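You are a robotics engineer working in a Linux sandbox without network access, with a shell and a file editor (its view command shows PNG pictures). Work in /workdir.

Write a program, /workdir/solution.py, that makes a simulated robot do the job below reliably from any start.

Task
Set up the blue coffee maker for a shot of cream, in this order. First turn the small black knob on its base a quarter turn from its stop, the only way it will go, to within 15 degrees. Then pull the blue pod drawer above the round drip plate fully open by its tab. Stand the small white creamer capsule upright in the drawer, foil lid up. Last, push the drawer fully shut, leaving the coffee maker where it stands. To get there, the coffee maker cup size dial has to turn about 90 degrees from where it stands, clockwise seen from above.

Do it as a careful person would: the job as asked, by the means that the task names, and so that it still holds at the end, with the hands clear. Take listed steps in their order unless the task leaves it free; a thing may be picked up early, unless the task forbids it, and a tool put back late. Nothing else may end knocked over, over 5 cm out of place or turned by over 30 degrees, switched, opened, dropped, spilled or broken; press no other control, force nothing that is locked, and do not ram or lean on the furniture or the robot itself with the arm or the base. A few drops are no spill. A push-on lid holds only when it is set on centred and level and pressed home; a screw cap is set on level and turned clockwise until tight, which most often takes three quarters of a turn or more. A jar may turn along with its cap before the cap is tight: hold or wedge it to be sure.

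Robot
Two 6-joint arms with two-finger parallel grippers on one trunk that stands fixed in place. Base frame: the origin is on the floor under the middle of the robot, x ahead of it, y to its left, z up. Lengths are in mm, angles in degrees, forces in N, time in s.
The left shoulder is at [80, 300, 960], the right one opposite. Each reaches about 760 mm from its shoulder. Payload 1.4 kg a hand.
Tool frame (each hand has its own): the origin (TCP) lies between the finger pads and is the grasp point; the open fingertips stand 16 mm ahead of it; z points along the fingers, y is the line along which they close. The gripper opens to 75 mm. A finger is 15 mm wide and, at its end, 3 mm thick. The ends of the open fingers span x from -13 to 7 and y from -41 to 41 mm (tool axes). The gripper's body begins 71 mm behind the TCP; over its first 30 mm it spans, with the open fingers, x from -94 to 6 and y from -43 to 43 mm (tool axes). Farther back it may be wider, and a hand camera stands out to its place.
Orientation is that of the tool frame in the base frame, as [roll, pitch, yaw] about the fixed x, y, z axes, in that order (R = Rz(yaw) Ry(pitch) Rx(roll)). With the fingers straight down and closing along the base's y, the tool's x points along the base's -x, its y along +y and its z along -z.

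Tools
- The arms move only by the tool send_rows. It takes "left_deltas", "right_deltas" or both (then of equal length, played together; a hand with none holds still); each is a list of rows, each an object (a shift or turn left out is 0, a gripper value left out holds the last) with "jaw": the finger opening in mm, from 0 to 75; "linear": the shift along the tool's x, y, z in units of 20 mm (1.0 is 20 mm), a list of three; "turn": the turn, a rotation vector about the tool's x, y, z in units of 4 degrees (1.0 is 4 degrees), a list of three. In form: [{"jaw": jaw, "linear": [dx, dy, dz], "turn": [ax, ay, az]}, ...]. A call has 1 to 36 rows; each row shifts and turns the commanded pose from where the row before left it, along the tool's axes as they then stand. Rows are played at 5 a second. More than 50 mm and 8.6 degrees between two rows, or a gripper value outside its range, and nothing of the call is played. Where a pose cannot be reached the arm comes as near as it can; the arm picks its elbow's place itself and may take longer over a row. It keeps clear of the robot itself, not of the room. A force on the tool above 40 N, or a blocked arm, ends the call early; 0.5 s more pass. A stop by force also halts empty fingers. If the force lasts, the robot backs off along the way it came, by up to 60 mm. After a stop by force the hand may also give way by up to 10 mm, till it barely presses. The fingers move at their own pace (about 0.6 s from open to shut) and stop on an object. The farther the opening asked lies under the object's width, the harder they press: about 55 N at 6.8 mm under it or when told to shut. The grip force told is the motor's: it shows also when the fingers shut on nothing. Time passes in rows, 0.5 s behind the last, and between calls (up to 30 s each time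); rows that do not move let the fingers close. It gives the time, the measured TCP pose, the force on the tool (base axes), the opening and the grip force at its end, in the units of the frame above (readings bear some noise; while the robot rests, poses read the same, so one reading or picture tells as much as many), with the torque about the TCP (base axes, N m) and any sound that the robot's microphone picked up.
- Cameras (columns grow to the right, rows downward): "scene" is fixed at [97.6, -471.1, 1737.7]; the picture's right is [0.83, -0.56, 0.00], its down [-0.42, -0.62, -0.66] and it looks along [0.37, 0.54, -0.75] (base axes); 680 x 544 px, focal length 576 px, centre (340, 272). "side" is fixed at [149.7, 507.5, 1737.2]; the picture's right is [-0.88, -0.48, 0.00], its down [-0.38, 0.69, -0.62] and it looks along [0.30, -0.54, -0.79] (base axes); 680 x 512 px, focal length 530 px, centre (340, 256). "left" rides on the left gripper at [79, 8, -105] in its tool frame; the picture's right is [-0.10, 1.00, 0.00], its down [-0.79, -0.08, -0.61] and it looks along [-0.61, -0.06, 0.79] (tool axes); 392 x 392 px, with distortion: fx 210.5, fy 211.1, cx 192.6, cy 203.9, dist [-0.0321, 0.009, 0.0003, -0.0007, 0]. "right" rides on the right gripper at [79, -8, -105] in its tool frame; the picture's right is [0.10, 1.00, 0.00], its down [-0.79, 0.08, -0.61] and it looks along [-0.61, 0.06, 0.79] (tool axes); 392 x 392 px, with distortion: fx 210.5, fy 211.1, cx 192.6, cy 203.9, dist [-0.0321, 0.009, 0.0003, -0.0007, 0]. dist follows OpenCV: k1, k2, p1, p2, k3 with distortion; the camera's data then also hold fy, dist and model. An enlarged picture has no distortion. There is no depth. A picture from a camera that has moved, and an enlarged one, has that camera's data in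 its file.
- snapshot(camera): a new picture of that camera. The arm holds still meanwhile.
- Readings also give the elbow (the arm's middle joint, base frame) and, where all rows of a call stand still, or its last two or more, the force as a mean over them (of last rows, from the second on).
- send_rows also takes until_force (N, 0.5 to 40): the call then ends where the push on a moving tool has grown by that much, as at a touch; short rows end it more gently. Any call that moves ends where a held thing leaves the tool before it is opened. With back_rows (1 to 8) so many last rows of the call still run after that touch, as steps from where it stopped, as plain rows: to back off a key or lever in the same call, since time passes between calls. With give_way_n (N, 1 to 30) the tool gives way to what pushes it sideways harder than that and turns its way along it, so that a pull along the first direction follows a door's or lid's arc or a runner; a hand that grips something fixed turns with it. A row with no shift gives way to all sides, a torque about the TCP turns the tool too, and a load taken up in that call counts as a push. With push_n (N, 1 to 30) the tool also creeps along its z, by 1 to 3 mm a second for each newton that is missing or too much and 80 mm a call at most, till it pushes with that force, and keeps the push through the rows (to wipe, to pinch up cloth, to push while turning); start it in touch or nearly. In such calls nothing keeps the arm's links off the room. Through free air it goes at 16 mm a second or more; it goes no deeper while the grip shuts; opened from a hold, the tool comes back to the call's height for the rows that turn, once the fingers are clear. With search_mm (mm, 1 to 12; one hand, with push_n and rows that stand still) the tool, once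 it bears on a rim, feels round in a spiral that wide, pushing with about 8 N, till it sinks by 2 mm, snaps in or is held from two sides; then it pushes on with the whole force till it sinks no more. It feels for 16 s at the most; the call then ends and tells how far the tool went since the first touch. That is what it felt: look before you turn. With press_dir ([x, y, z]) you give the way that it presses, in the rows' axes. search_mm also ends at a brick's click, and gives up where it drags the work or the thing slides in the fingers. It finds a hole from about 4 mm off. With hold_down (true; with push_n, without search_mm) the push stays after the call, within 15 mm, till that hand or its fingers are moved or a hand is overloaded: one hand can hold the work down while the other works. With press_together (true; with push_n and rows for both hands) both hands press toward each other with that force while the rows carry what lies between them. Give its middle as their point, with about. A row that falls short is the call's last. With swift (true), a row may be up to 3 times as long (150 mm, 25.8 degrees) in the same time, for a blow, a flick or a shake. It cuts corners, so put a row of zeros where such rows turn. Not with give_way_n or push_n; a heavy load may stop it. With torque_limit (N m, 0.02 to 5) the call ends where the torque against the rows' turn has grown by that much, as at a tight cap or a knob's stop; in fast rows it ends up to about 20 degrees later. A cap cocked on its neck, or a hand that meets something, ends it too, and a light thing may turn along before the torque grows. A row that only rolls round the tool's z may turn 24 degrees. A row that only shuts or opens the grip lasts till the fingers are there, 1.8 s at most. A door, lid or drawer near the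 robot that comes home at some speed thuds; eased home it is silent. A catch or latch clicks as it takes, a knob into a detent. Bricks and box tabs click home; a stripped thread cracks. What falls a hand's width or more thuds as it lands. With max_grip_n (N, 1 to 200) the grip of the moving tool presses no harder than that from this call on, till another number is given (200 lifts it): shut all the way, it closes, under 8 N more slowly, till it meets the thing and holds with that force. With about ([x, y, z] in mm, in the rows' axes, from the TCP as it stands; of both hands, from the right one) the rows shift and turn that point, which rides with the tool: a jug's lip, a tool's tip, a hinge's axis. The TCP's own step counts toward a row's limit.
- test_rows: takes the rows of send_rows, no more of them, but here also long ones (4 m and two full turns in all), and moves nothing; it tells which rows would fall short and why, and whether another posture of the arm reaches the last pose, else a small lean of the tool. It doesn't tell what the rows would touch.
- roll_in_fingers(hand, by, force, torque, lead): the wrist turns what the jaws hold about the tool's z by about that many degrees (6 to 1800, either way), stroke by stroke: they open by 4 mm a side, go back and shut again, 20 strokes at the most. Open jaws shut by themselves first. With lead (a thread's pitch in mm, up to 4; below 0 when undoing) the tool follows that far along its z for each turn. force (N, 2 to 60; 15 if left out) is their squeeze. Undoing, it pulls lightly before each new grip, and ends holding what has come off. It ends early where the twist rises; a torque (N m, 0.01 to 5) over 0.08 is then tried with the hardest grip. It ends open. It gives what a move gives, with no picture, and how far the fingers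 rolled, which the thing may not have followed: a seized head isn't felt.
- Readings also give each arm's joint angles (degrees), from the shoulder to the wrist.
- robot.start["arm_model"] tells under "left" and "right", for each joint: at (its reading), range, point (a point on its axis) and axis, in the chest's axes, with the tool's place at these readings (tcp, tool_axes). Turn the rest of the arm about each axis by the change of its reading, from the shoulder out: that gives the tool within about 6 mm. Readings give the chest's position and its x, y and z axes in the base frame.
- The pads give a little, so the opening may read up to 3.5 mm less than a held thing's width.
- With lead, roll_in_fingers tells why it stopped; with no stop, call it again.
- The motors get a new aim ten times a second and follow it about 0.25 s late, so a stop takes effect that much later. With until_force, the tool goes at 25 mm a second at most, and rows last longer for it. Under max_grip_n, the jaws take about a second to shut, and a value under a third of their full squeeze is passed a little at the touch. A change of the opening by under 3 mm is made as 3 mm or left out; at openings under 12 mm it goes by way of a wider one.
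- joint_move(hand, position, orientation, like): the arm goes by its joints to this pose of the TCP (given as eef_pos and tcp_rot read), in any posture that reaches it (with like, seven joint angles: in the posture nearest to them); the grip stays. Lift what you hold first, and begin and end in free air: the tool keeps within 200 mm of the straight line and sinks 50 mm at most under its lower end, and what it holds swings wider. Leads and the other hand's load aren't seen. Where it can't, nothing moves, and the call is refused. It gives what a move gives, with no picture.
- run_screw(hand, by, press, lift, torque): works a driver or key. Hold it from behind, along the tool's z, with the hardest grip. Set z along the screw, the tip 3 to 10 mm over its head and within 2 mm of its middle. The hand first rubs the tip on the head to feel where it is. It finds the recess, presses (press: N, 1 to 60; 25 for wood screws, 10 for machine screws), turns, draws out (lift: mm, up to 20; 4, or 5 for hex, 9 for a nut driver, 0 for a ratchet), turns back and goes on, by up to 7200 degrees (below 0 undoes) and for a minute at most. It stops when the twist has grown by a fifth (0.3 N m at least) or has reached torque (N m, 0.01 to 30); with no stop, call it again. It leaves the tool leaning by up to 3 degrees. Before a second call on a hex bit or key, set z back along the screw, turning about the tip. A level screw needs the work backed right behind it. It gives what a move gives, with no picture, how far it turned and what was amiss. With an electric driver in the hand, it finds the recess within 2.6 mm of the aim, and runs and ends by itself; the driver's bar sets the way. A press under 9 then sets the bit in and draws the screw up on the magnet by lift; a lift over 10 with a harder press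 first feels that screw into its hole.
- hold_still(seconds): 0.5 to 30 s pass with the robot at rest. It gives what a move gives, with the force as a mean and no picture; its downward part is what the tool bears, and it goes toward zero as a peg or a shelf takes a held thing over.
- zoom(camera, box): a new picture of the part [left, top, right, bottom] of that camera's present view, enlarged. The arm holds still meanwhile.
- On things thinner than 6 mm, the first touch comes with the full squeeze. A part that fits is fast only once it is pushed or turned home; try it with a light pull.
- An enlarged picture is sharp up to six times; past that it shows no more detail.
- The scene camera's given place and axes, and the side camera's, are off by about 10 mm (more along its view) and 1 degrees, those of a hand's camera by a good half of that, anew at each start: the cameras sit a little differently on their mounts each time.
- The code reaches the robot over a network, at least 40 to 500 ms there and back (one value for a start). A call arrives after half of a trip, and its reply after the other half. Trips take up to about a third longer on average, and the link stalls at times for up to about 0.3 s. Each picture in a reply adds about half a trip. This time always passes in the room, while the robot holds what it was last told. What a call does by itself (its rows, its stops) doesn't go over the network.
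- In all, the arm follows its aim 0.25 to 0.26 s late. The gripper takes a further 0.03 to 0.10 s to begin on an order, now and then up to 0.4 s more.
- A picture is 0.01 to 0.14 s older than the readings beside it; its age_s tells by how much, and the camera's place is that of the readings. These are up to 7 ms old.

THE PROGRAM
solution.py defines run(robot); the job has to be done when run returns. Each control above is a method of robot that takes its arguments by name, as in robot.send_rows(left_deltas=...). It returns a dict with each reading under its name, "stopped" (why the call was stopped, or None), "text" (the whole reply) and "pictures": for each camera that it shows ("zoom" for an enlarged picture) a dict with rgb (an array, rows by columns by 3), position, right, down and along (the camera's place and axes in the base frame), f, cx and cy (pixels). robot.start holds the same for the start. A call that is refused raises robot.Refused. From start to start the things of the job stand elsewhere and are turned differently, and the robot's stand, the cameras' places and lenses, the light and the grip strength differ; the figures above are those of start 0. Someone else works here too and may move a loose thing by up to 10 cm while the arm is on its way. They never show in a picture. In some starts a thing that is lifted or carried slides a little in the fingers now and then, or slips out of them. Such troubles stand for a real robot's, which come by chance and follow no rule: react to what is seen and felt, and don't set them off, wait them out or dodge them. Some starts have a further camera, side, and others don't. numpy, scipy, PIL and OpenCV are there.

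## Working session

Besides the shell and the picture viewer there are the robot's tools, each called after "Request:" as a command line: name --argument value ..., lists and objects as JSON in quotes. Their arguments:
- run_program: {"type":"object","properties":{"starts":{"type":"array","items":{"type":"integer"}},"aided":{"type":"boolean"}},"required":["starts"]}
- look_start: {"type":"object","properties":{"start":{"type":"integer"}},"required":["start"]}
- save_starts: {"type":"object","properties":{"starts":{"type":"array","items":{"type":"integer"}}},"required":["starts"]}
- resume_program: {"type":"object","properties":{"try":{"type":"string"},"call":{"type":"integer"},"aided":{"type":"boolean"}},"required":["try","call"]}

Start 0 reads:
t: 0.0
left_eef_pos: [308.3, 301.5, 885.0]
left_tcp_rot: [179.7, 0.6, 179.9]
left_wrist_force: [0.5, 0.3, -0.3]
left_torque: [-0.01, 0.0, 0.0]
left_width: 75.1
left_gripper_force: 0.1
left_joint angles: [-0.1, 7.9, 0.0, 118.1, 53.3, 90.3, -0.2]
left_elbow: [116.0, 300.3, 1221.1]
right_eef_pos: [397.8, -300.3, 884.2]
right_tcp_rot: [179.7, 0.1, -179.9]
right_wrist_force: [0.5, -0.2, -0.6]
right_torque: [0.03, -0.01, -0.02]
right_width: 75.1
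right_gripper_force: 0.0
right_joint angles: [-0.1, 26.8, 0.0, 93.3, 59.8, 89.7, -0.3]
right_elbow: [199.0, -300.0, 1196.2]
chest position: [-0.1, 0.2, 959.9]
chest axes: [[1.0, 0.0, 0.0], [0.0, 1.0, 0.0], [0.0, 0.0, 1.0]]
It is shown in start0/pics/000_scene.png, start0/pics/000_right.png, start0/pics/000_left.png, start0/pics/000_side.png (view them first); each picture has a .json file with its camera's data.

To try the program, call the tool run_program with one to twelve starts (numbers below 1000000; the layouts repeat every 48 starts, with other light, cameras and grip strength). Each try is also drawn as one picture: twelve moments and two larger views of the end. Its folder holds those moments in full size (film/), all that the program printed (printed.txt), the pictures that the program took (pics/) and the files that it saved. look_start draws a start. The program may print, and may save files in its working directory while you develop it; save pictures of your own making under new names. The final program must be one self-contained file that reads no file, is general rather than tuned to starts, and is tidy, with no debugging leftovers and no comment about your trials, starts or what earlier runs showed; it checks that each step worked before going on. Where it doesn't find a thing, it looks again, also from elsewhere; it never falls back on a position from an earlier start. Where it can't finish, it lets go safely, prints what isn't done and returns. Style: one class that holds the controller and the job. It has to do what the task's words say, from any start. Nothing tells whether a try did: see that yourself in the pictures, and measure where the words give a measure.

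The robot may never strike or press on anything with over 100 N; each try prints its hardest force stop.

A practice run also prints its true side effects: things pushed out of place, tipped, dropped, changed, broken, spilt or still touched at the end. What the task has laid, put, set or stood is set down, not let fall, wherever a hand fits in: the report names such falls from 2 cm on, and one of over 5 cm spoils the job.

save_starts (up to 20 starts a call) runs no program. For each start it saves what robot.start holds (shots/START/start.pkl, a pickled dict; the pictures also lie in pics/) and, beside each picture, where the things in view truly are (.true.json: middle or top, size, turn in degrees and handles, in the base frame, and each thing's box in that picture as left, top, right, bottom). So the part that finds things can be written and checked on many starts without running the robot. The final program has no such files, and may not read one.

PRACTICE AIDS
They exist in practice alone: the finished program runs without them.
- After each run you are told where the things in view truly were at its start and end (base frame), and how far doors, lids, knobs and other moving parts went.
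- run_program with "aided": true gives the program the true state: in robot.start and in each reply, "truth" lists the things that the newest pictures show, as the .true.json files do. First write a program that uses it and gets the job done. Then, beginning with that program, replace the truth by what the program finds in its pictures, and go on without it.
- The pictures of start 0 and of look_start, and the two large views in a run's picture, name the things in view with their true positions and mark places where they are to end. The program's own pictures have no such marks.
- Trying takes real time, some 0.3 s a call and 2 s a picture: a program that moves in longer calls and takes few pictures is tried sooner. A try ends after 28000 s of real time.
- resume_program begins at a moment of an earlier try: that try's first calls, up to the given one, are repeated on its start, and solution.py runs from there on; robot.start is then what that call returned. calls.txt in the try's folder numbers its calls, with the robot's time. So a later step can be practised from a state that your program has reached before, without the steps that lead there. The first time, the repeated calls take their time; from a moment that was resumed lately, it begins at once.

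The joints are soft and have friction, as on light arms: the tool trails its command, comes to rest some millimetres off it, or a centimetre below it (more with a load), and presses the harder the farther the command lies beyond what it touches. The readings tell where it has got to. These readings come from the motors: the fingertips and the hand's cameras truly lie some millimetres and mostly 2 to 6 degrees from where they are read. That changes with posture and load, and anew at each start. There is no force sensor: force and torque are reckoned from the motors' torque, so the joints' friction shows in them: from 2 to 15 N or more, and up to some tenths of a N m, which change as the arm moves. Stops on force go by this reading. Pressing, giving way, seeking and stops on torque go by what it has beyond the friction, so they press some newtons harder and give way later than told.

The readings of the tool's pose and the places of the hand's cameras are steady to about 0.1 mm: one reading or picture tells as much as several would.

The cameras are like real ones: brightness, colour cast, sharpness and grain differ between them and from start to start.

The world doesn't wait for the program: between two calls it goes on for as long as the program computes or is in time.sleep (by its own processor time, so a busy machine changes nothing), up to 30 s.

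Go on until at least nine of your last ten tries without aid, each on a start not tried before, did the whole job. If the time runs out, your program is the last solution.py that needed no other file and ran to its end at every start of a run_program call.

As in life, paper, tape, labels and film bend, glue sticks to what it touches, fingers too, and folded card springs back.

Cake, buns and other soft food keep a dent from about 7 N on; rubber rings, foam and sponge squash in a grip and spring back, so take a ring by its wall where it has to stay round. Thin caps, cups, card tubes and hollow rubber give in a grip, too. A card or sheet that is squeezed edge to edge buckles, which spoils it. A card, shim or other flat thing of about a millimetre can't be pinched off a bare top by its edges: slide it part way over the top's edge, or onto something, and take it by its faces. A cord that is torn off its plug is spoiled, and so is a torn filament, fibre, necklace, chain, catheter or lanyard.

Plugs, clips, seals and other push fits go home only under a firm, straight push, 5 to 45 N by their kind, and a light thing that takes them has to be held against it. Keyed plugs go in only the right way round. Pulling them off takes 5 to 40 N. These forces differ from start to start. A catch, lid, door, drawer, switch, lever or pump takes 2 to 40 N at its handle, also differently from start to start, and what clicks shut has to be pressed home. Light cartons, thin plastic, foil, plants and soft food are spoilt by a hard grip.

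```bash
cd /workdir; ls -laR . | head -50; for f in start0/pics/*.json; do echo $f; cat $f; echo; done; nproc; python3 -V
```

```text
.:
total 16
drwxr-xr-x  4 agent agent 4096 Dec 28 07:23 .
drwxr-xr-x 22 root  root  4096 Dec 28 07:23 ..
drwxr-xr-x  2 agent agent 4096 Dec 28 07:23 pics
drwxr-xr-x  3 agent agent 4096 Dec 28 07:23 start0

./pics:
total 8
drwxr-xr-x 2 agent agent 4096 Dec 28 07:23 .
drwxr-xr-x 4 agent agent 4096 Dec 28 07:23 ..

./start0:
total 12
drwxr-xr-x 3 agent agent 4096 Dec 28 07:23 .
drwxr-xr-x 4 agent agent 4096 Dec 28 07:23 ..
drwxr-xr-x 2 agent agent 4096 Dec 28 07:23 pics

./start0/pics:
total 1556
drwxr-xr-x 2 agent agent   4096 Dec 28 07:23 .
drwxr-xr-x 3 agent agent   4096 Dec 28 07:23 ..
-rw-r--r-- 1 agent agent    272 Jan  1  1970 000_left.json
-rw-r--r-- 1 agent agent 219327 Jan  1  1970 000_left.png
-rw-r--r-- 1 agent agent    271 Jan  1  1970 000_right.json
-rw-r--r-- 1 agent agent 187301 Jan  1  1970 000_right.png
-rw-r--r-- 1 agent agent    193 Jan  1  1970 000_scene.json
-rw-r--r-- 1 agent agent 639548 Jan  1  1970 000_scene.png
-rw-r--r-- 1 agent agent    195 Jan  1  1970 000_side.json
-rw-r--r-- 1 agent agent 514855 Jan  1  1970 000_side.png
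start0/pics/000_left.json
{"position": [230.1, 309.6, 989.4], "right": [0.1002, 0.9949, 0.0071], "down": [0.78, -0.0829, 0.6203], "along": [0.6178, -0.0566, -0.7844], "f": 210.5, "cx": 192.6, "cy": 203.9, "fy": 211.1, "dist": [-0.0321, 0.009, 0.0003, -0.0007, 0], "model": "radial", "age_s": 0.033}
start0/pics/000_right.json
{"position": [317.9, -308.4, 989.1], "right": [-0.0985, 0.9951, 0.006], "down": [0.7856, 0.074, 0.6143], "along": [0.6108, 0.0651, -0.789], "f": 210.5, "cx": 192.6, "cy": 203.9, "fy": 211.1, "dist": [-0.0321, 0.009, 0.0003, -0.0007, 0], "model": "radial", "age_s": 0.053}
start0/pics/000_scene.json
{"position": [97.6, -471.1, 1737.7], "right": [0.8268, -0.5625, 0.0], "down": [-0.4245, -0.624, -0.656], "along": [0.369, 0.5424, -0.7547], "f": 576.1, "cx": 340.0, "cy": 272.0, "age_s": 0.051}
start0/pics/000_side.json
{"position": [149.7, 507.5, 1737.2], "right": [-0.8772, -0.48, 0.0], "down": [-0.3769, 0.6887, -0.6194], "along": [0.2973, -0.5434, -0.7851], "f": 530.1, "cx": 340.0, "cy": 256.0, "age_s": 0.048}
2
Python 3.13.15
```

View /workdir/start0/pics/000_scene.png

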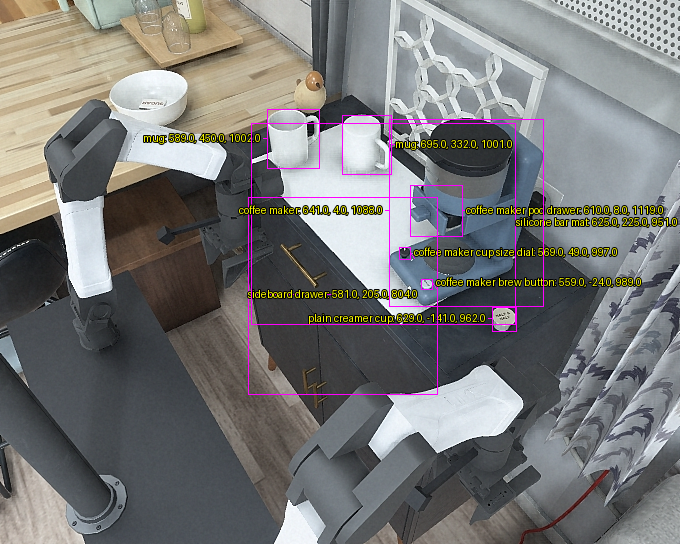

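View /workdir/start0/pics/000_side.png

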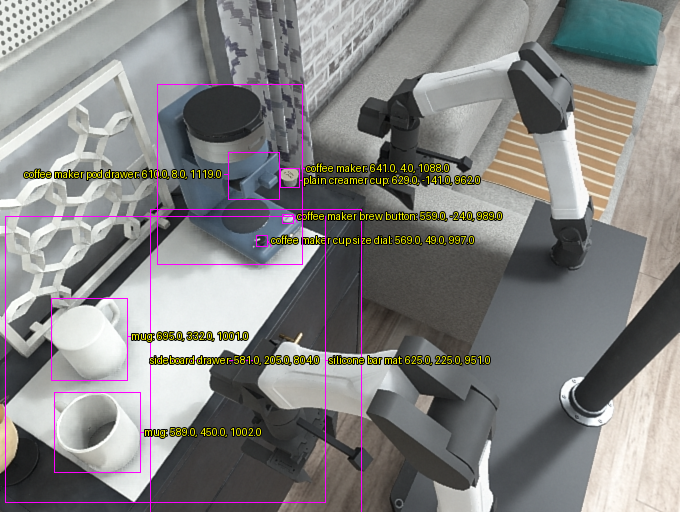

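View /workdir/start0/pics/000_left.png

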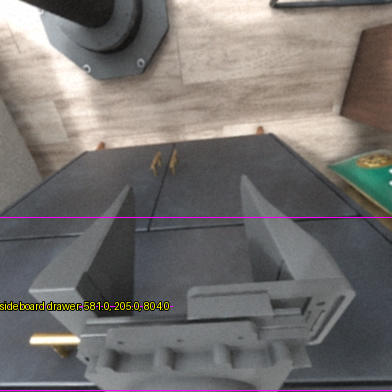

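View /workdir/start0/pics/000_right.png

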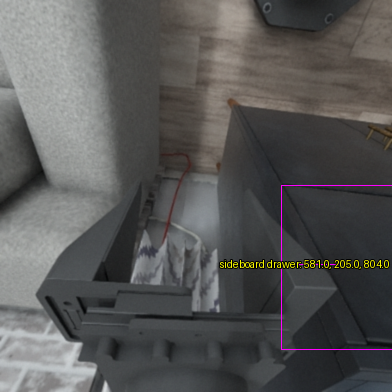

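Request:
save_starts --starts '[0,1,2,3,4,5,6,7,8,9,10,11,12,13,14,15,16,17,18,19]'

```text
shots/0: start.pkl, pics/000_scene.true.json, pics/000_right.true.json, pics/000_left.true.json, pics/000_side.true.json
shots/1: start.pkl, pics/000_scene.true.json, pics/000_right.true.json, pics/000_left.true.json, pics/000_side.true.json
shots/2: start.pkl, pics/000_scene.true.json, pics/000_right.true.json, pics/000_left.true.json, pics/000_side.true.json
shots/3: start.pkl, pics/000_scene.true.json, pics/000_right.true.json, pics/000_left.true.json, pics/000_side.true.json
shots/4: start.pkl, pics/000_scene.true.json, pics/000_right.true.json, pics/000_left.true.json, pics/000_side.true.json
shots/5: start.pkl, pics/000_scene.true.json, pics/000_right.true.json, pics/000_left.true.json, pics/000_side.true.json
shots/6: start.pkl, pics/000_scene.true.json, pics/000_right.true.json, pics/000_left.true.json, pics/000_side.true.json
shots/7: start.pkl, pics/000_scene.true.json, pics/000_right.true.json, pics/000_left.true.json, pics/000_side.true.json
shots/8: start.pkl, pics/000_scene.true.json, pics/000_right.true.json, pics/000_left.true.json, pics/000_side.true.json
shots/9: start.pkl, pics/000_scene.true.json, pics/000_right.true.json, pics/000_left.true.json, pics/000_side.true.json
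shots/10: start.pkl, pics/000_scene.true.json, pics/000_right.true.json, pics/000_left.true.json, pics/000_side.true.json
shots/11: start.pkl, pics/000_scene.true.json, pics/000_right.true.json, pics/000_left.true.json, pics/000_side.true.json
shots/12: start.pkl, pics/000_scene.true.json, pics/000_right.true.json, pics/000_left.true.json, pics/000_side.true.json
shots/13: start.pkl, pics/000_scene.true.json, pics/000_right.true.json, pics/000_left.true.json, pics/000_side.true.json
shots/14: start.pkl, pics/000_scene.true.json, pics/000_right.true.json, pics/000_left.true.json, pics/000_side.true.json
shots/15: start.pkl, pics/000_scene.true.json, pics/000_right.true.json, pics/000_left.true.json, pics/000_side.true.json
shots/16: start.pkl, pics/000_scene.true.json, pics/000_right.true.json, pics/000_left.true.json, pics/000_side.true.json
shots/17: start.pkl, pics/000_scene.true.json, pics/000_right.true.json, pics/000_left.true.json, pics/000_side.true.json
shots/18: start.pkl, pics/000_scene.true.json, pics/000_right.true.json, pics/000_left.true.json, pics/000_side.true.json
shots/19: start.pkl, pics/000_scene.true.json, pics/000_right.true.json, pics/000_left.true.json, pics/000_side.true.json
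```

```bash
cd /workdir; ls -R shots/0; cat shots/0/pics/000_scene.true.json; echo; python3 -c "
import pickle
d=pickle.load(open('shots/0/start.pkl','rb'))
for k,v in d.items():
    if k=='pictures':
        for c,p in v.items(): print(c,{a:(b if a!='rgb' else b.shape) for a,b in p.items()})
    else: print(k,repr(v))
"
```

```text
shots/0:
pics
start.pkl

shots/0/pics:
000_left.json
000_left.png
000_left.true.json
000_right.json
000_right.png
000_right.true.json
000_scene.json
000_scene.png
000_scene.true.json
000_side.json
000_side.png
000_side.true.json
{"time_s": 0.0, "things": [{"name": "coffee maker cup size dial", "centre": [569.0, 49.0, 997.0], "handles": [[569.0, 49.0, 999.0]], "moves": "turns", "axis": [0.0, 0.0, -1.0], "pivot": [569.0, 49.0, 987.0], "now": 0.0, "shut_open": [0.0, 120.0], "box": [399, 247, 410, 259]}, {"name": "coffee maker pod drawer", "centre": [610.0, 8.0, 1119.0], "handles": [[558.0, 14.0, 1122.0]], "moves": "slides", "axis": [-0.99, 0.12, 0.0], "now": 0.0, "shut_open": [0.0, 95.0], "box": [410, 185, 462, 236]}, {"name": "plain creamer cup", "centre": [629.0, -141.0, 962.0], "size": [38.0, 38.0, 24.0], "yaw": -18.0, "tilt": 0, "foot_top_z": [950.0, 974.0], "box": [492, 307, 516, 331]}, {"name": "sideboard drawer", "centre": [581.0, 205.0, 804.0], "handles": [[439.0, 205.0, 905.0]], "moves": "slides", "axis": [-1.0, 0.0, 0.0], "now": 0.0, "shut_open": [0.0, 254.0], "box": [248, 197, 437, 394]}, {"name": "mug", "centre": [589.0, 450.0, 1002.0], "size": [119.0, 80.0, 97.0], "yaw": 0.0, "tilt": 0, "foot_top_z": [953.0, 1050.0], "handles": [[641.0, 450.0, 1008.0]], "box": [267, 109, 319, 168]}, {"name": "silicone bar mat", "centre": [625.0, 225.0, 951.0], "size": [270.0, 540.0, 3.0], "yaw": 0.0, "tilt": 0, "foot_top_z": [950.0, 953.0], "box":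 [251, 123, 515, 324]}, {"name": "coffee maker brew button", "centre": [559.0, -24.0, 989.0], "handles": [[559.0, -24.0, 992.0]], "moves": "slides", "axis": [0.0, 0.0, -1.0], "now": -0.0, "shut_open": [0.0, 3.0], "box": [421, 279, 432, 289]}, {"name": "mug", "centre": [695.0, 332.0, 1001.0], "size": [119.0, 80.0, 97.0], "yaw": -75.0, "tilt": 180, "foot_top_z": [953.0, 1050.0], "handles": [[708.0, 281.0, 995.0]], "box": [342, 115, 391, 174]}, {"name": "coffee maker", "centre": [641.0, 4.0, 1088.0], "size": [124.0, 197.0, 270.0], "yaw": -97.0, "tilt": 0, "foot_top_z": [953.0, 1223.0], "box": [389, 119, 543, 306]}]}
stopped None
text 't: 0.0\nleft_eef_pos: [308.3, 301.5, 885.0]\nleft_tcp_rot: [179.7, 0.6, 179.9]\nleft_wrist_force: [0.5, 0.3, -0.3]\nleft_torque: [-0.01, 0.0, 0.0]\nleft_width: 75.1\nleft_gripper_force: 0.1\nleft_joint angles: [-0.1, 7.9, 0.0, 118.1, 53.3, 90.3, -0.2]\nleft_elbow: [116.0, 300.3, 1221.1]\nright_eef_pos: [397.8, -300.3, 884.2]\nright_tcp_rot: [179.7, 0.1, -179.9]\nright_wrist_force: [0.5, -0.2, -0.6]\nright_torque: [0.03, -0.01, -0.02]\nright_width: 75.1\nright_gripper_force: 0.0\nright_joint angles: [-0.1, 26.8, 0.0, 93.3, 59.8, 89.7, -0.3]\nright_elbow: [199.0, -300.0, 1196.2]\nchest position: [-0.1, 0.2, 959.9]\nchest axes: [[1.0, 0.0, 0.0], [0.0, 1.0, 0.0], [0.0, 0.0, 1.0]]'
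t 0.0
left_eef_pos [308.3, 301.5, 885.0]
left_tcp_rot [179.7, 0.6, 179.9]
left_wrist_force [0.5, 0.3, -0.3]
left_torque [-0.01, 0.0, 0.0]
left_width 75.1
left_gripper_force 0.1
left_joint angles [-0.1, 7.9, 0.0, 118.1, 53.3, 90.3, -0.2]
left_elbow [116.0, 300.3, 1221.1]
right_eef_pos [397.8, -300.3, 884.2]
right_tcp_rot [179.7, 0.1, -179.9]
right_wrist_force [0.5, -0.2, -0.6]
right_torque [0.03, -0.01, -0.02]
right_width 75.1
right_gripper_force 0.0
right_joint angles [-0.1, 26.8, 0.0, 93.3, 59.8, 89.7, -0.3]
right_elbow [199.0, -300.0, 1196.2]
chest position [-0.1, 0.2, 959.9]
chest axes [[1.0, 0.0, 0.0], [0.0, 1.0, 0.0], [0.0, 0.0, 1.0]]
scene {'position': array([  97.6, -471.1, 1737.7]), 'right': array([ 0.8268, -0.5625,  0.    ]), 'down': array([-0.4245, -0.624 , -0.656 ]), 'along': array([ 0.369 ,  0.5424, -0.7547]), 'f': 576.1, 'cx': 340.0, 'cy': 272.0, 'age_s': 0.051, 'rgb': (544, 680, 3)}
right {'position': array([ 317.9, -308.4,  989.1]), 'right': array([-0.0985,  0.9951,  0.006 ]), 'down': array([0.7856, 0.074 , 0.6143]), 'along': array([ 0.6108,  0.0651, -0.789 ]), 'f': 210.5, 'cx': 192.6, 'cy': 203.9, 'fy': 211.1, 'dist': array([-0.0321,  0.009 ,  0.0003, -0.0007,  0.    ]), 'model': 'radial', 'age_s': 0.053, 'rgb': (392, 392, 3)}
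left {'position': array([230.1, 309.6, 989.4]), 'right': array([0.1002, 0.9949, 0.0071]), 'down': array([ 0.78  , -0.0829,  0.6203]), 'along': array([ 0.6178, -0.0566, -0.7844]), 'f': 210.5, 'cx': 192.6, 'cy': 203.9, 'fy': 211.1, 'dist': array([-0.0321,  0.009 ,  0.0003, -0.0007,  0.    ]), 'model': 'radial', 'age_s': 0.033, 'rgb': (392, 392, 3)}
side {'position': array([ 149.7,  507.5, 1737.2]), 'right': array([-0.8772, -0.48  ,  0.    ]), 'down': array([-0.3769,  0.6887, -0.6194]), 'along': array([ 0.2973, -0.5434, -0.7851]), 'f': 530.1, 'cx': 340.0, 'cy': 256.0, 'age_s': 0.048, 'rgb': (512, 680, 3)}
arm_model {'left': {'at': [-0.09, 7.92, 0.0, 118.11, 53.35, 90.32, -0.21], 'range': [[-148.0, 173.0], [-88.0, 118.0], [0.0, 0.0], [2.0, 175.0], [-88.0, 88.0], [2.0, 178.0], [-118.0, 118.0]], 'point': [[60.0, 300.0, -40.9], [80.0, 300.0, 0.0], [80.0, 300.0, 0.0], [116.4, 300.1, 261.5], [349.8, 300.4, 165.9], [390.1, 300.5, 92.3], [351.0, 300.6, 56.6]], 'axis': [[0.0, 0.0, -1.0], [-0.0015, 1.0, 0.0], [0.0, 0.0, 0.0], [-0.0015, 1.0, 0.0], [-0.0015, 1.0, 0.0], [0.9999, 0.0015, 0.0108], [-0.0108, -0.0056, 0.9999]], 'slides': [False, False, False, False, False, False, False], 'tcp': [308.4, 301.5, -74.9], 'tool_axes': [[-0.9999, 0.0022, -0.0108], [0.0021, 1.0, 0.0056], [0.0108, 0.0056, -0.9999]]}, 'right': {'at': [-0.15, 26.82, 0.0, 93.32, 59.75, 89.65, -0.25], 'range': [[-148.0, 173.0], [-88.0, 118.0], [0.0, 0.0], [2.0, 175.0], [-88.0, 88.0], [2.0, 178.0], [-118.0, 118.0]], 'point': [[60.0, -300.0, -40.9], [80.0, -300.0, 0.0], [80.0, -300.0, 0.0], [199.1, -300.3, 235.6], [441.1, -301.0, 164.5], [480.8, -301.1, 90.6], [441.3, -300.8, 55.2]], 'axis': [[0.0, 0.0, 1.0], [0.0026, 1.0, 0.0], [0.0, 0.0, 0.0], [0.0026, 1.0, 0.0], [0.0026, 1.0, 0.0], [-1.0, 0.0026, -0.0019], [0.0019, 0.006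, -1.0]], 'slides': [False, False, False, False, False, False, False], 'tcp': [397.6, -300.1, -75.9], 'tool_axes': [[-1.0, -0.0018, -0.0019], [-0.0018, 1.0, 0.006], [0.0019, 0.006, -1.0]]}}
```

Request:
save_starts --starts '[20,21,22,23,24,25,26,27,28,29,30,31,32,33,34,35,36,37,38,39]'

```text
shots/20: start.pkl, pics/000_scene.true.json, pics/000_right.true.json, pics/000_left.true.json, pics/000_side.true.json
shots/21: start.pkl, pics/000_scene.true.json, pics/000_right.true.json, pics/000_left.true.json, pics/000_side.true.json
shots/22: start.pkl, pics/000_scene.true.json, pics/000_right.true.json, pics/000_left.true.json, pics/000_side.true.json
shots/23: start.pkl, pics/000_scene.true.json, pics/000_right.true.json, pics/000_left.true.json, pics/000_side.true.json
shots/24: start.pkl, pics/000_scene.true.json, pics/000_right.true.json, pics/000_left.true.json, pics/000_side.true.json
shots/25: start.pkl, pics/000_scene.true.json, pics/000_right.true.json, pics/000_left.true.json, pics/000_side.true.json
shots/26: start.pkl, pics/000_scene.true.json, pics/000_right.true.json, pics/000_left.true.json, pics/000_side.true.json
shots/27: start.pkl, pics/000_scene.true.json, pics/000_right.true.json, pics/000_left.true.json, pics/000_side.true.json
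shots/28: start.pkl, pics/000_scene.true.json, pics/000_right.true.json, pics/000_left.true.json, pics/000_side.true.json
shots/29: start.pkl, pics/000_scene.true.json, pics/000_right.true.json, pics/000_left.true.json, pics/000_side.true.json
shots/30: start.pkl, pics/000_scene.true.json, pics/000_right.true.json, pics/000_left.true.json, pics/000_side.true.json
shots/31: start.pkl, pics/000_scene.true.json, pics/000_right.true.json, pics/000_left.true.json, pics/000_side.true.json
shots/32: start.pkl, pics/000_scene.true.json, pics/000_right.true.json, pics/000_left.true.json, pics/000_side.true.json
shots/33: start.pkl, pics/000_scene.true.json, pics/000_right.true.json, pics/000_left.true.json, pics/000_side.true.json
shots/34: start.pkl, pics/000_scene.true.json, pics/000_right.true.json, pics/000_left.true.json, pics/000_side.true.json
shots/35: start.pkl, pics/000_scene.true.json, pics/000_right.true.json, pics/000_left.true.json, pics/000_side.true.json
shots/36: start.pkl, pics/000_scene.true.json, pics/000_right.true.json, pics/000_left.true.json, pics/000_side.true.json
shots/37: start.pkl, pics/000_scene.true.json, pics/000_right.true.json, pics/000_left.true.json, pics/000_side.true.json
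shots/38: start.pkl, pics/000_scene.true.json, pics/000_right.true.json, pics/000_left.true.json, pics/000_side.true.json
shots/39: start.pkl, pics/000_scene.true.json, pics/000_right.true.json, pics/000_left.true.json, pics/000_side.true.json
```

```bash
cd /workdir; cat > tab.py <<'E'
import json,pickle,glob,os
for s in range(48):
    if not os.path.exists(f'shots/{s}'): continue
    d=pickle.load(open(f'shots/{s}/start.pkl','rb'))
    T={}
    for f in glob.glob(f'shots/{s}/pics/*.true.json'):
        for t in json.load(open(f))['things']: T.setdefault(t['name'],t)
    cm=T.get('coffee maker');c=[v for k,v in T.items() if 'creamer' in k]
    dl=T.get('coffee maker cup size dial');dr=T.get('coffee maker pod drawer')
    print(s,'cm',cm['centre'],cm['size'],cm['yaw'],cm['foot_top_z'],'dial',dl and (dl['centre'],dl['now'],dl['shut_open']),'dr',dr and (dr['handles'],dr['shut_open']),'cup',[(x['name'],x['centre'],x['size'],x['tilt']) for x in c], [k for k in d if isinstance(d[k],dict) and 'rgb' in d[k]])
    print('    ',[k for k in T if 'coffee maker' not in k], d['left_eef_pos'],d['right_eef_pos'],d['chest position'],d['scene']['position'])
E
python3 tab.py
```

```text
0 cm [641.0, 4.0, 1088.0] [124.0, 197.0, 270.0] -97.0 [953.0, 1223.0] dial ([569.0, 49.0, 997.0], 0.0, [0.0, 120.0]) dr ([[558.0, 14.0, 1122.0]], [0.0, 95.0]) cup [('plain creamer cup', [629.0, -141.0, 962.0], [38.0, 38.0, 24.0], 0)] []Traceback (most recent call last):
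  File "/workdir/tab.py", line 11, in <module>
    print('    ',[k for k in T if 'coffee maker' not in k], d['left_eef_pos'],d['right_eef_pos'],d['chest position'],d['scene']['position'])
                                                                                                                     ~^^^^^^^^^
KeyError: 'scene'
```

```bash
cd /workdir; sed -i "s/d\['scene'\]/d['pictures']['scene']/; s/\[k for k in d if isinstance(d\[k\],dict) and 'rgb' in d\[k\]\]/list(d['pictures'])/" tab.py; python3 tab.py
```

```text
0 cm [641.0, 4.0, 1088.0] [124.0, 197.0, 270.0] -97.0 [953.0, 1223.0] dial ([569.0, 49.0, 997.0], 0.0, [0.0, 120.0]) dr ([[558.0, 14.0, 1122.0]], [0.0, 95.0]) cup [('plain creamer cup', [629.0, -141.0, 962.0], [38.0, 38.0, 24.0], 0)] ['scene', 'right', 'left', 'side']
     ['plain creamer cup', 'sideboard drawer', 'mug', 'silicone bar mat'] [308.3, 301.5, 885.0] [397.8, -300.3, 884.2] [-0.1, 0.2, 959.9] [  97.6 -471.1 1737.7]Traceback (most recent call last):
  File "/workdir/tab.py", line 10, in <module>
    print(s,'cm',cm['centre'],cm['size'],cm['yaw'],cm['foot_top_z'],'dial',dl and (dl['centre'],dl['now'],dl['shut_open']),'dr',dr and (dr['handles'],dr['shut_open']),'cup',[(x['name'],x['centre'],x['size'],x['tilt']) for x in c], list(d['pictures']))
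                 ~~^^^^^^^^^^
TypeError: 'NoneType' object is not subscriptable
```

```bash
cd /workdir; for s in 1 2 3; do python3 -c "
import json
for t in json.load(open('shots/$s/pics/000_scene.true.json'))['things']: print(t)
"; echo; done
```

```text
{'name': 'coffee maker cup size dial', 'centre': [619.0, 99.0, 997.0], 'handles': [[619.0, 99.0, 999.0]], 'moves': 'turns', 'axis': [0.0, 0.0, -1.0], 'pivot': [619.0, 99.0, 987.0], 'now': 0.0, 'shut_open': [0.0, 120.0], 'box': [248, 294, 260, 306]}
{'name': 'coffee maker pod drawer', 'centre': [660.0, 58.0, 1119.0], 'handles': [[608.0, 64.0, 1122.0]], 'moves': 'slides', 'axis': [-0.99, 0.12, 0.0], 'now': 0.0, 'shut_open': [0.0, 95.0], 'box': [215, 197, 273, 249]}
{'name': 'plain creamer cup', 'centre': [591.0, -104.0, 962.0], 'size': [38.0, 38.0, 24.0], 'yaw': -30.0, 'tilt': 0, 'foot_top_z': [950.0, 974.0], 'box': [314, 231, 335, 252]}
{'name': 'sideboard drawer', 'centre': [631.0, 255.0, 804.0], 'handles': [[489.0, 255.0, 905.0]], 'moves': 'slides', 'axis': [-1.0, 0.0, 0.0], 'now': 0.0, 'shut_open': [0.0, 254.0], 'box': [194, 264, 361, 544]}
{'name': 'silicone bar mat', 'centre': [675.0, 275.0, 951.0], 'size': [270.0, 540.0, 3.0], 'yaw': 0.0, 'tilt': 0, 'foot_top_z': [950.0, 953.0], 'box': [0, 280, 326, 544]}
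{'name': 'mug', 'centre': [639.0, 500.0, 1002.0], 'size': [119.0, 80.0, 97.0], 'yaw': 0.0, 'tilt': 0, 'foot_top_z': [953.0, 1050.0], 'handles': [[691.0, 500.0, 1008.0]], 'box': [10, 486, 119, 544]}
{'name': 'coffee maker brew button', 'centre': [609.0, 26.0, 989.0], 'handles': [[609.0, 26.0, 992.0]], 'moves': 'slides', 'axis': [0.0, 0.0, -1.0], 'now': -0.0, 'shut_open': [0.0, 3.0], 'box': [276, 270, 288, 280]}
{'name': 'mug', 'centre': [745.0, 382.0, 1001.0], 'size': [119.0, 80.0, 97.0], 'yaw': -75.0, 'tilt': 180, 'foot_top_z': [953.0, 1050.0], 'handles': [[758.0, 331.0, 995.0]], 'box': [6, 373, 99, 477]}

{'name': 'coffee maker cup size dial', 'centre': [619.0, 99.0, 997.0], 'handles': [[619.0, 99.0, 999.0]], 'moves': 'turns', 'axis': [0.0, 0.0, -1.0], 'pivot': [619.0, 99.0, 987.0], 'now': 0.0, 'shut_open': [0.0, 120.0], 'box': [246, 270, 257, 281]}
{'name': 'coffee maker pod drawer', 'centre': [660.0, 58.0, 1119.0], 'handles': [[608.0, 64.0, 1122.0]], 'moves': 'slides', 'axis': [-0.99, 0.12, 0.0], 'now': 0.0, 'shut_open': [0.0, 95.0], 'box': [224, 184, 280, 225]}
{'name': 'plain creamer cup', 'centre': [660.0, -61.0, 962.0], 'size': [38.0, 38.0, 24.0], 'yaw': 35.0, 'tilt': 0, 'foot_top_z': [950.0, 974.0], 'box': [290, 225, 310, 245]}
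{'name': 'sideboard drawer', 'centre': [631.0, 255.0, 804.0], 'handles': [[489.0, 255.0, 905.0]], 'moves': 'slides', 'axis': [-1.0, 0.0, 0.0], 'now': 0.0, 'shut_open': [0.0, 254.0], 'box': [21, 267, 372, 544]}
{'name': 'silicone bar mat', 'centre': [675.0, 275.0, 951.0], 'size': [270.0, 540.0, 3.0], 'yaw': 0.0, 'tilt': 0, 'foot_top_z': [950.0, 953.0], 'box': [0, 246, 323, 487]}
{'name': 'mug', 'centre': [639.0, 500.0, 1002.0], 'size': [119.0, 80.0, 97.0], 'yaw': 0.0, 'tilt': 0, 'foot_top_z': [953.0, 1050.0], 'handles': [[691.0, 500.0, 1008.0]], 'box': [7, 371, 83, 456]}
{'name': 'coffee maker brew button', 'centre': [609.0, 26.0, 989.0], 'handles': [[609.0, 26.0, 992.0]], 'moves': 'slides', 'axis': [0.0, 0.0, -1.0], 'now': -0.0, 'shut_open': [0.0, 3.0], 'box': [280, 256, 291, 264]}
{'name': 'mug', 'centre': [745.0, 382.0, 1001.0], 'size': [119.0, 80.0, 97.0], 'yaw': -75.0, 'tilt': 180, 'foot_top_z': [953.0, 1050.0], 'handles': [[758.0, 331.0, 995.0]], 'box': [27, 298, 97, 376]}

{'name': 'coffee maker cup size dial', 'centre': [569.0, 49.0, 997.0], 'handles': [[569.0, 49.0, 999.0]], 'moves': 'turns', 'axis': [0.0, 0.0, -1.0], 'pivot': [569.0, 49.0, 987.0], 'now': 0.0, 'shut_open': [0.0, 120.0], 'box': [252, 231, 263, 241]}
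{'name': 'coffee maker pod drawer', 'centre': [610.0, 8.0, 1119.0], 'handles': [[558.0, 14.0, 1122.0]], 'moves': 'slides', 'axis': [-0.99, 0.12, 0.0], 'now': 0.0, 'shut_open': [0.0, 95.0], 'box': [229, 153, 283, 198]}
{'name': 'plain creamer cup', 'centre': [495.0, -99.0, 962.0], 'size': [38.0, 38.0, 24.0], 'yaw': -37.0, 'tilt': 0, 'foot_top_z': [950.0, 974.0], 'box': [332, 204, 352, 226]}
{'name': 'sideboard drawer', 'centre': [581.0, 205.0, 804.0], 'handles': [[439.0, 205.0, 905.0]], 'moves': 'slides', 'axis': [-1.0, 0.0, 0.0], 'now': 0.0, 'shut_open': [0.0, 254.0], 'box': [80, 212, 372, 542]}
{'name': 'mug', 'centre': [589.0, 450.0, 1002.0], 'size': [119.0, 80.0, 97.0], 'yaw': 0.0, 'tilt': 0, 'foot_top_z': [953.0, 1050.0], 'handles': [[641.0, 450.0, 1008.0]], 'box': [47, 362, 117, 432]}
{'name': 'coffee maker brew button', 'centre': [559.0, -24.0, 989.0], 'handles': [[559.0, -24.0, 992.0]], 'moves': 'slides', 'axis': [0.0, 0.0, -1.0], 'now': -0.0, 'shut_open': [0.0, 3.0], 'box': [284, 211, 295, 220]}
{'name': 'silicone bar mat', 'centre': [625.0, 225.0, 951.0], 'size': [270.0, 540.0, 3.0], 'yaw': 0.0, 'tilt': 0, 'foot_top_z': [950.0, 953.0], 'box': [6, 194, 326, 462]}
{'name': 'mug', 'centre': [695.0, 332.0, 1001.0], 'size': [119.0, 80.0, 97.0], 'yaw': -75.0, 'tilt': 180, 'foot_top_z': [953.0, 1050.0], 'handles': [[708.0, 281.0, 995.0]], 'box': [50, 273, 115, 347]}
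{'name': 'coffee maker', 'centre': [641.0, 4.0, 1088.0], 'size': [124.0, 197.0, 270.0], 'yaw': -97.0, 'tilt': 0, 'foot_top_z': [953.0, 1223.0], 'box': [170, 74, 304, 259]}
```

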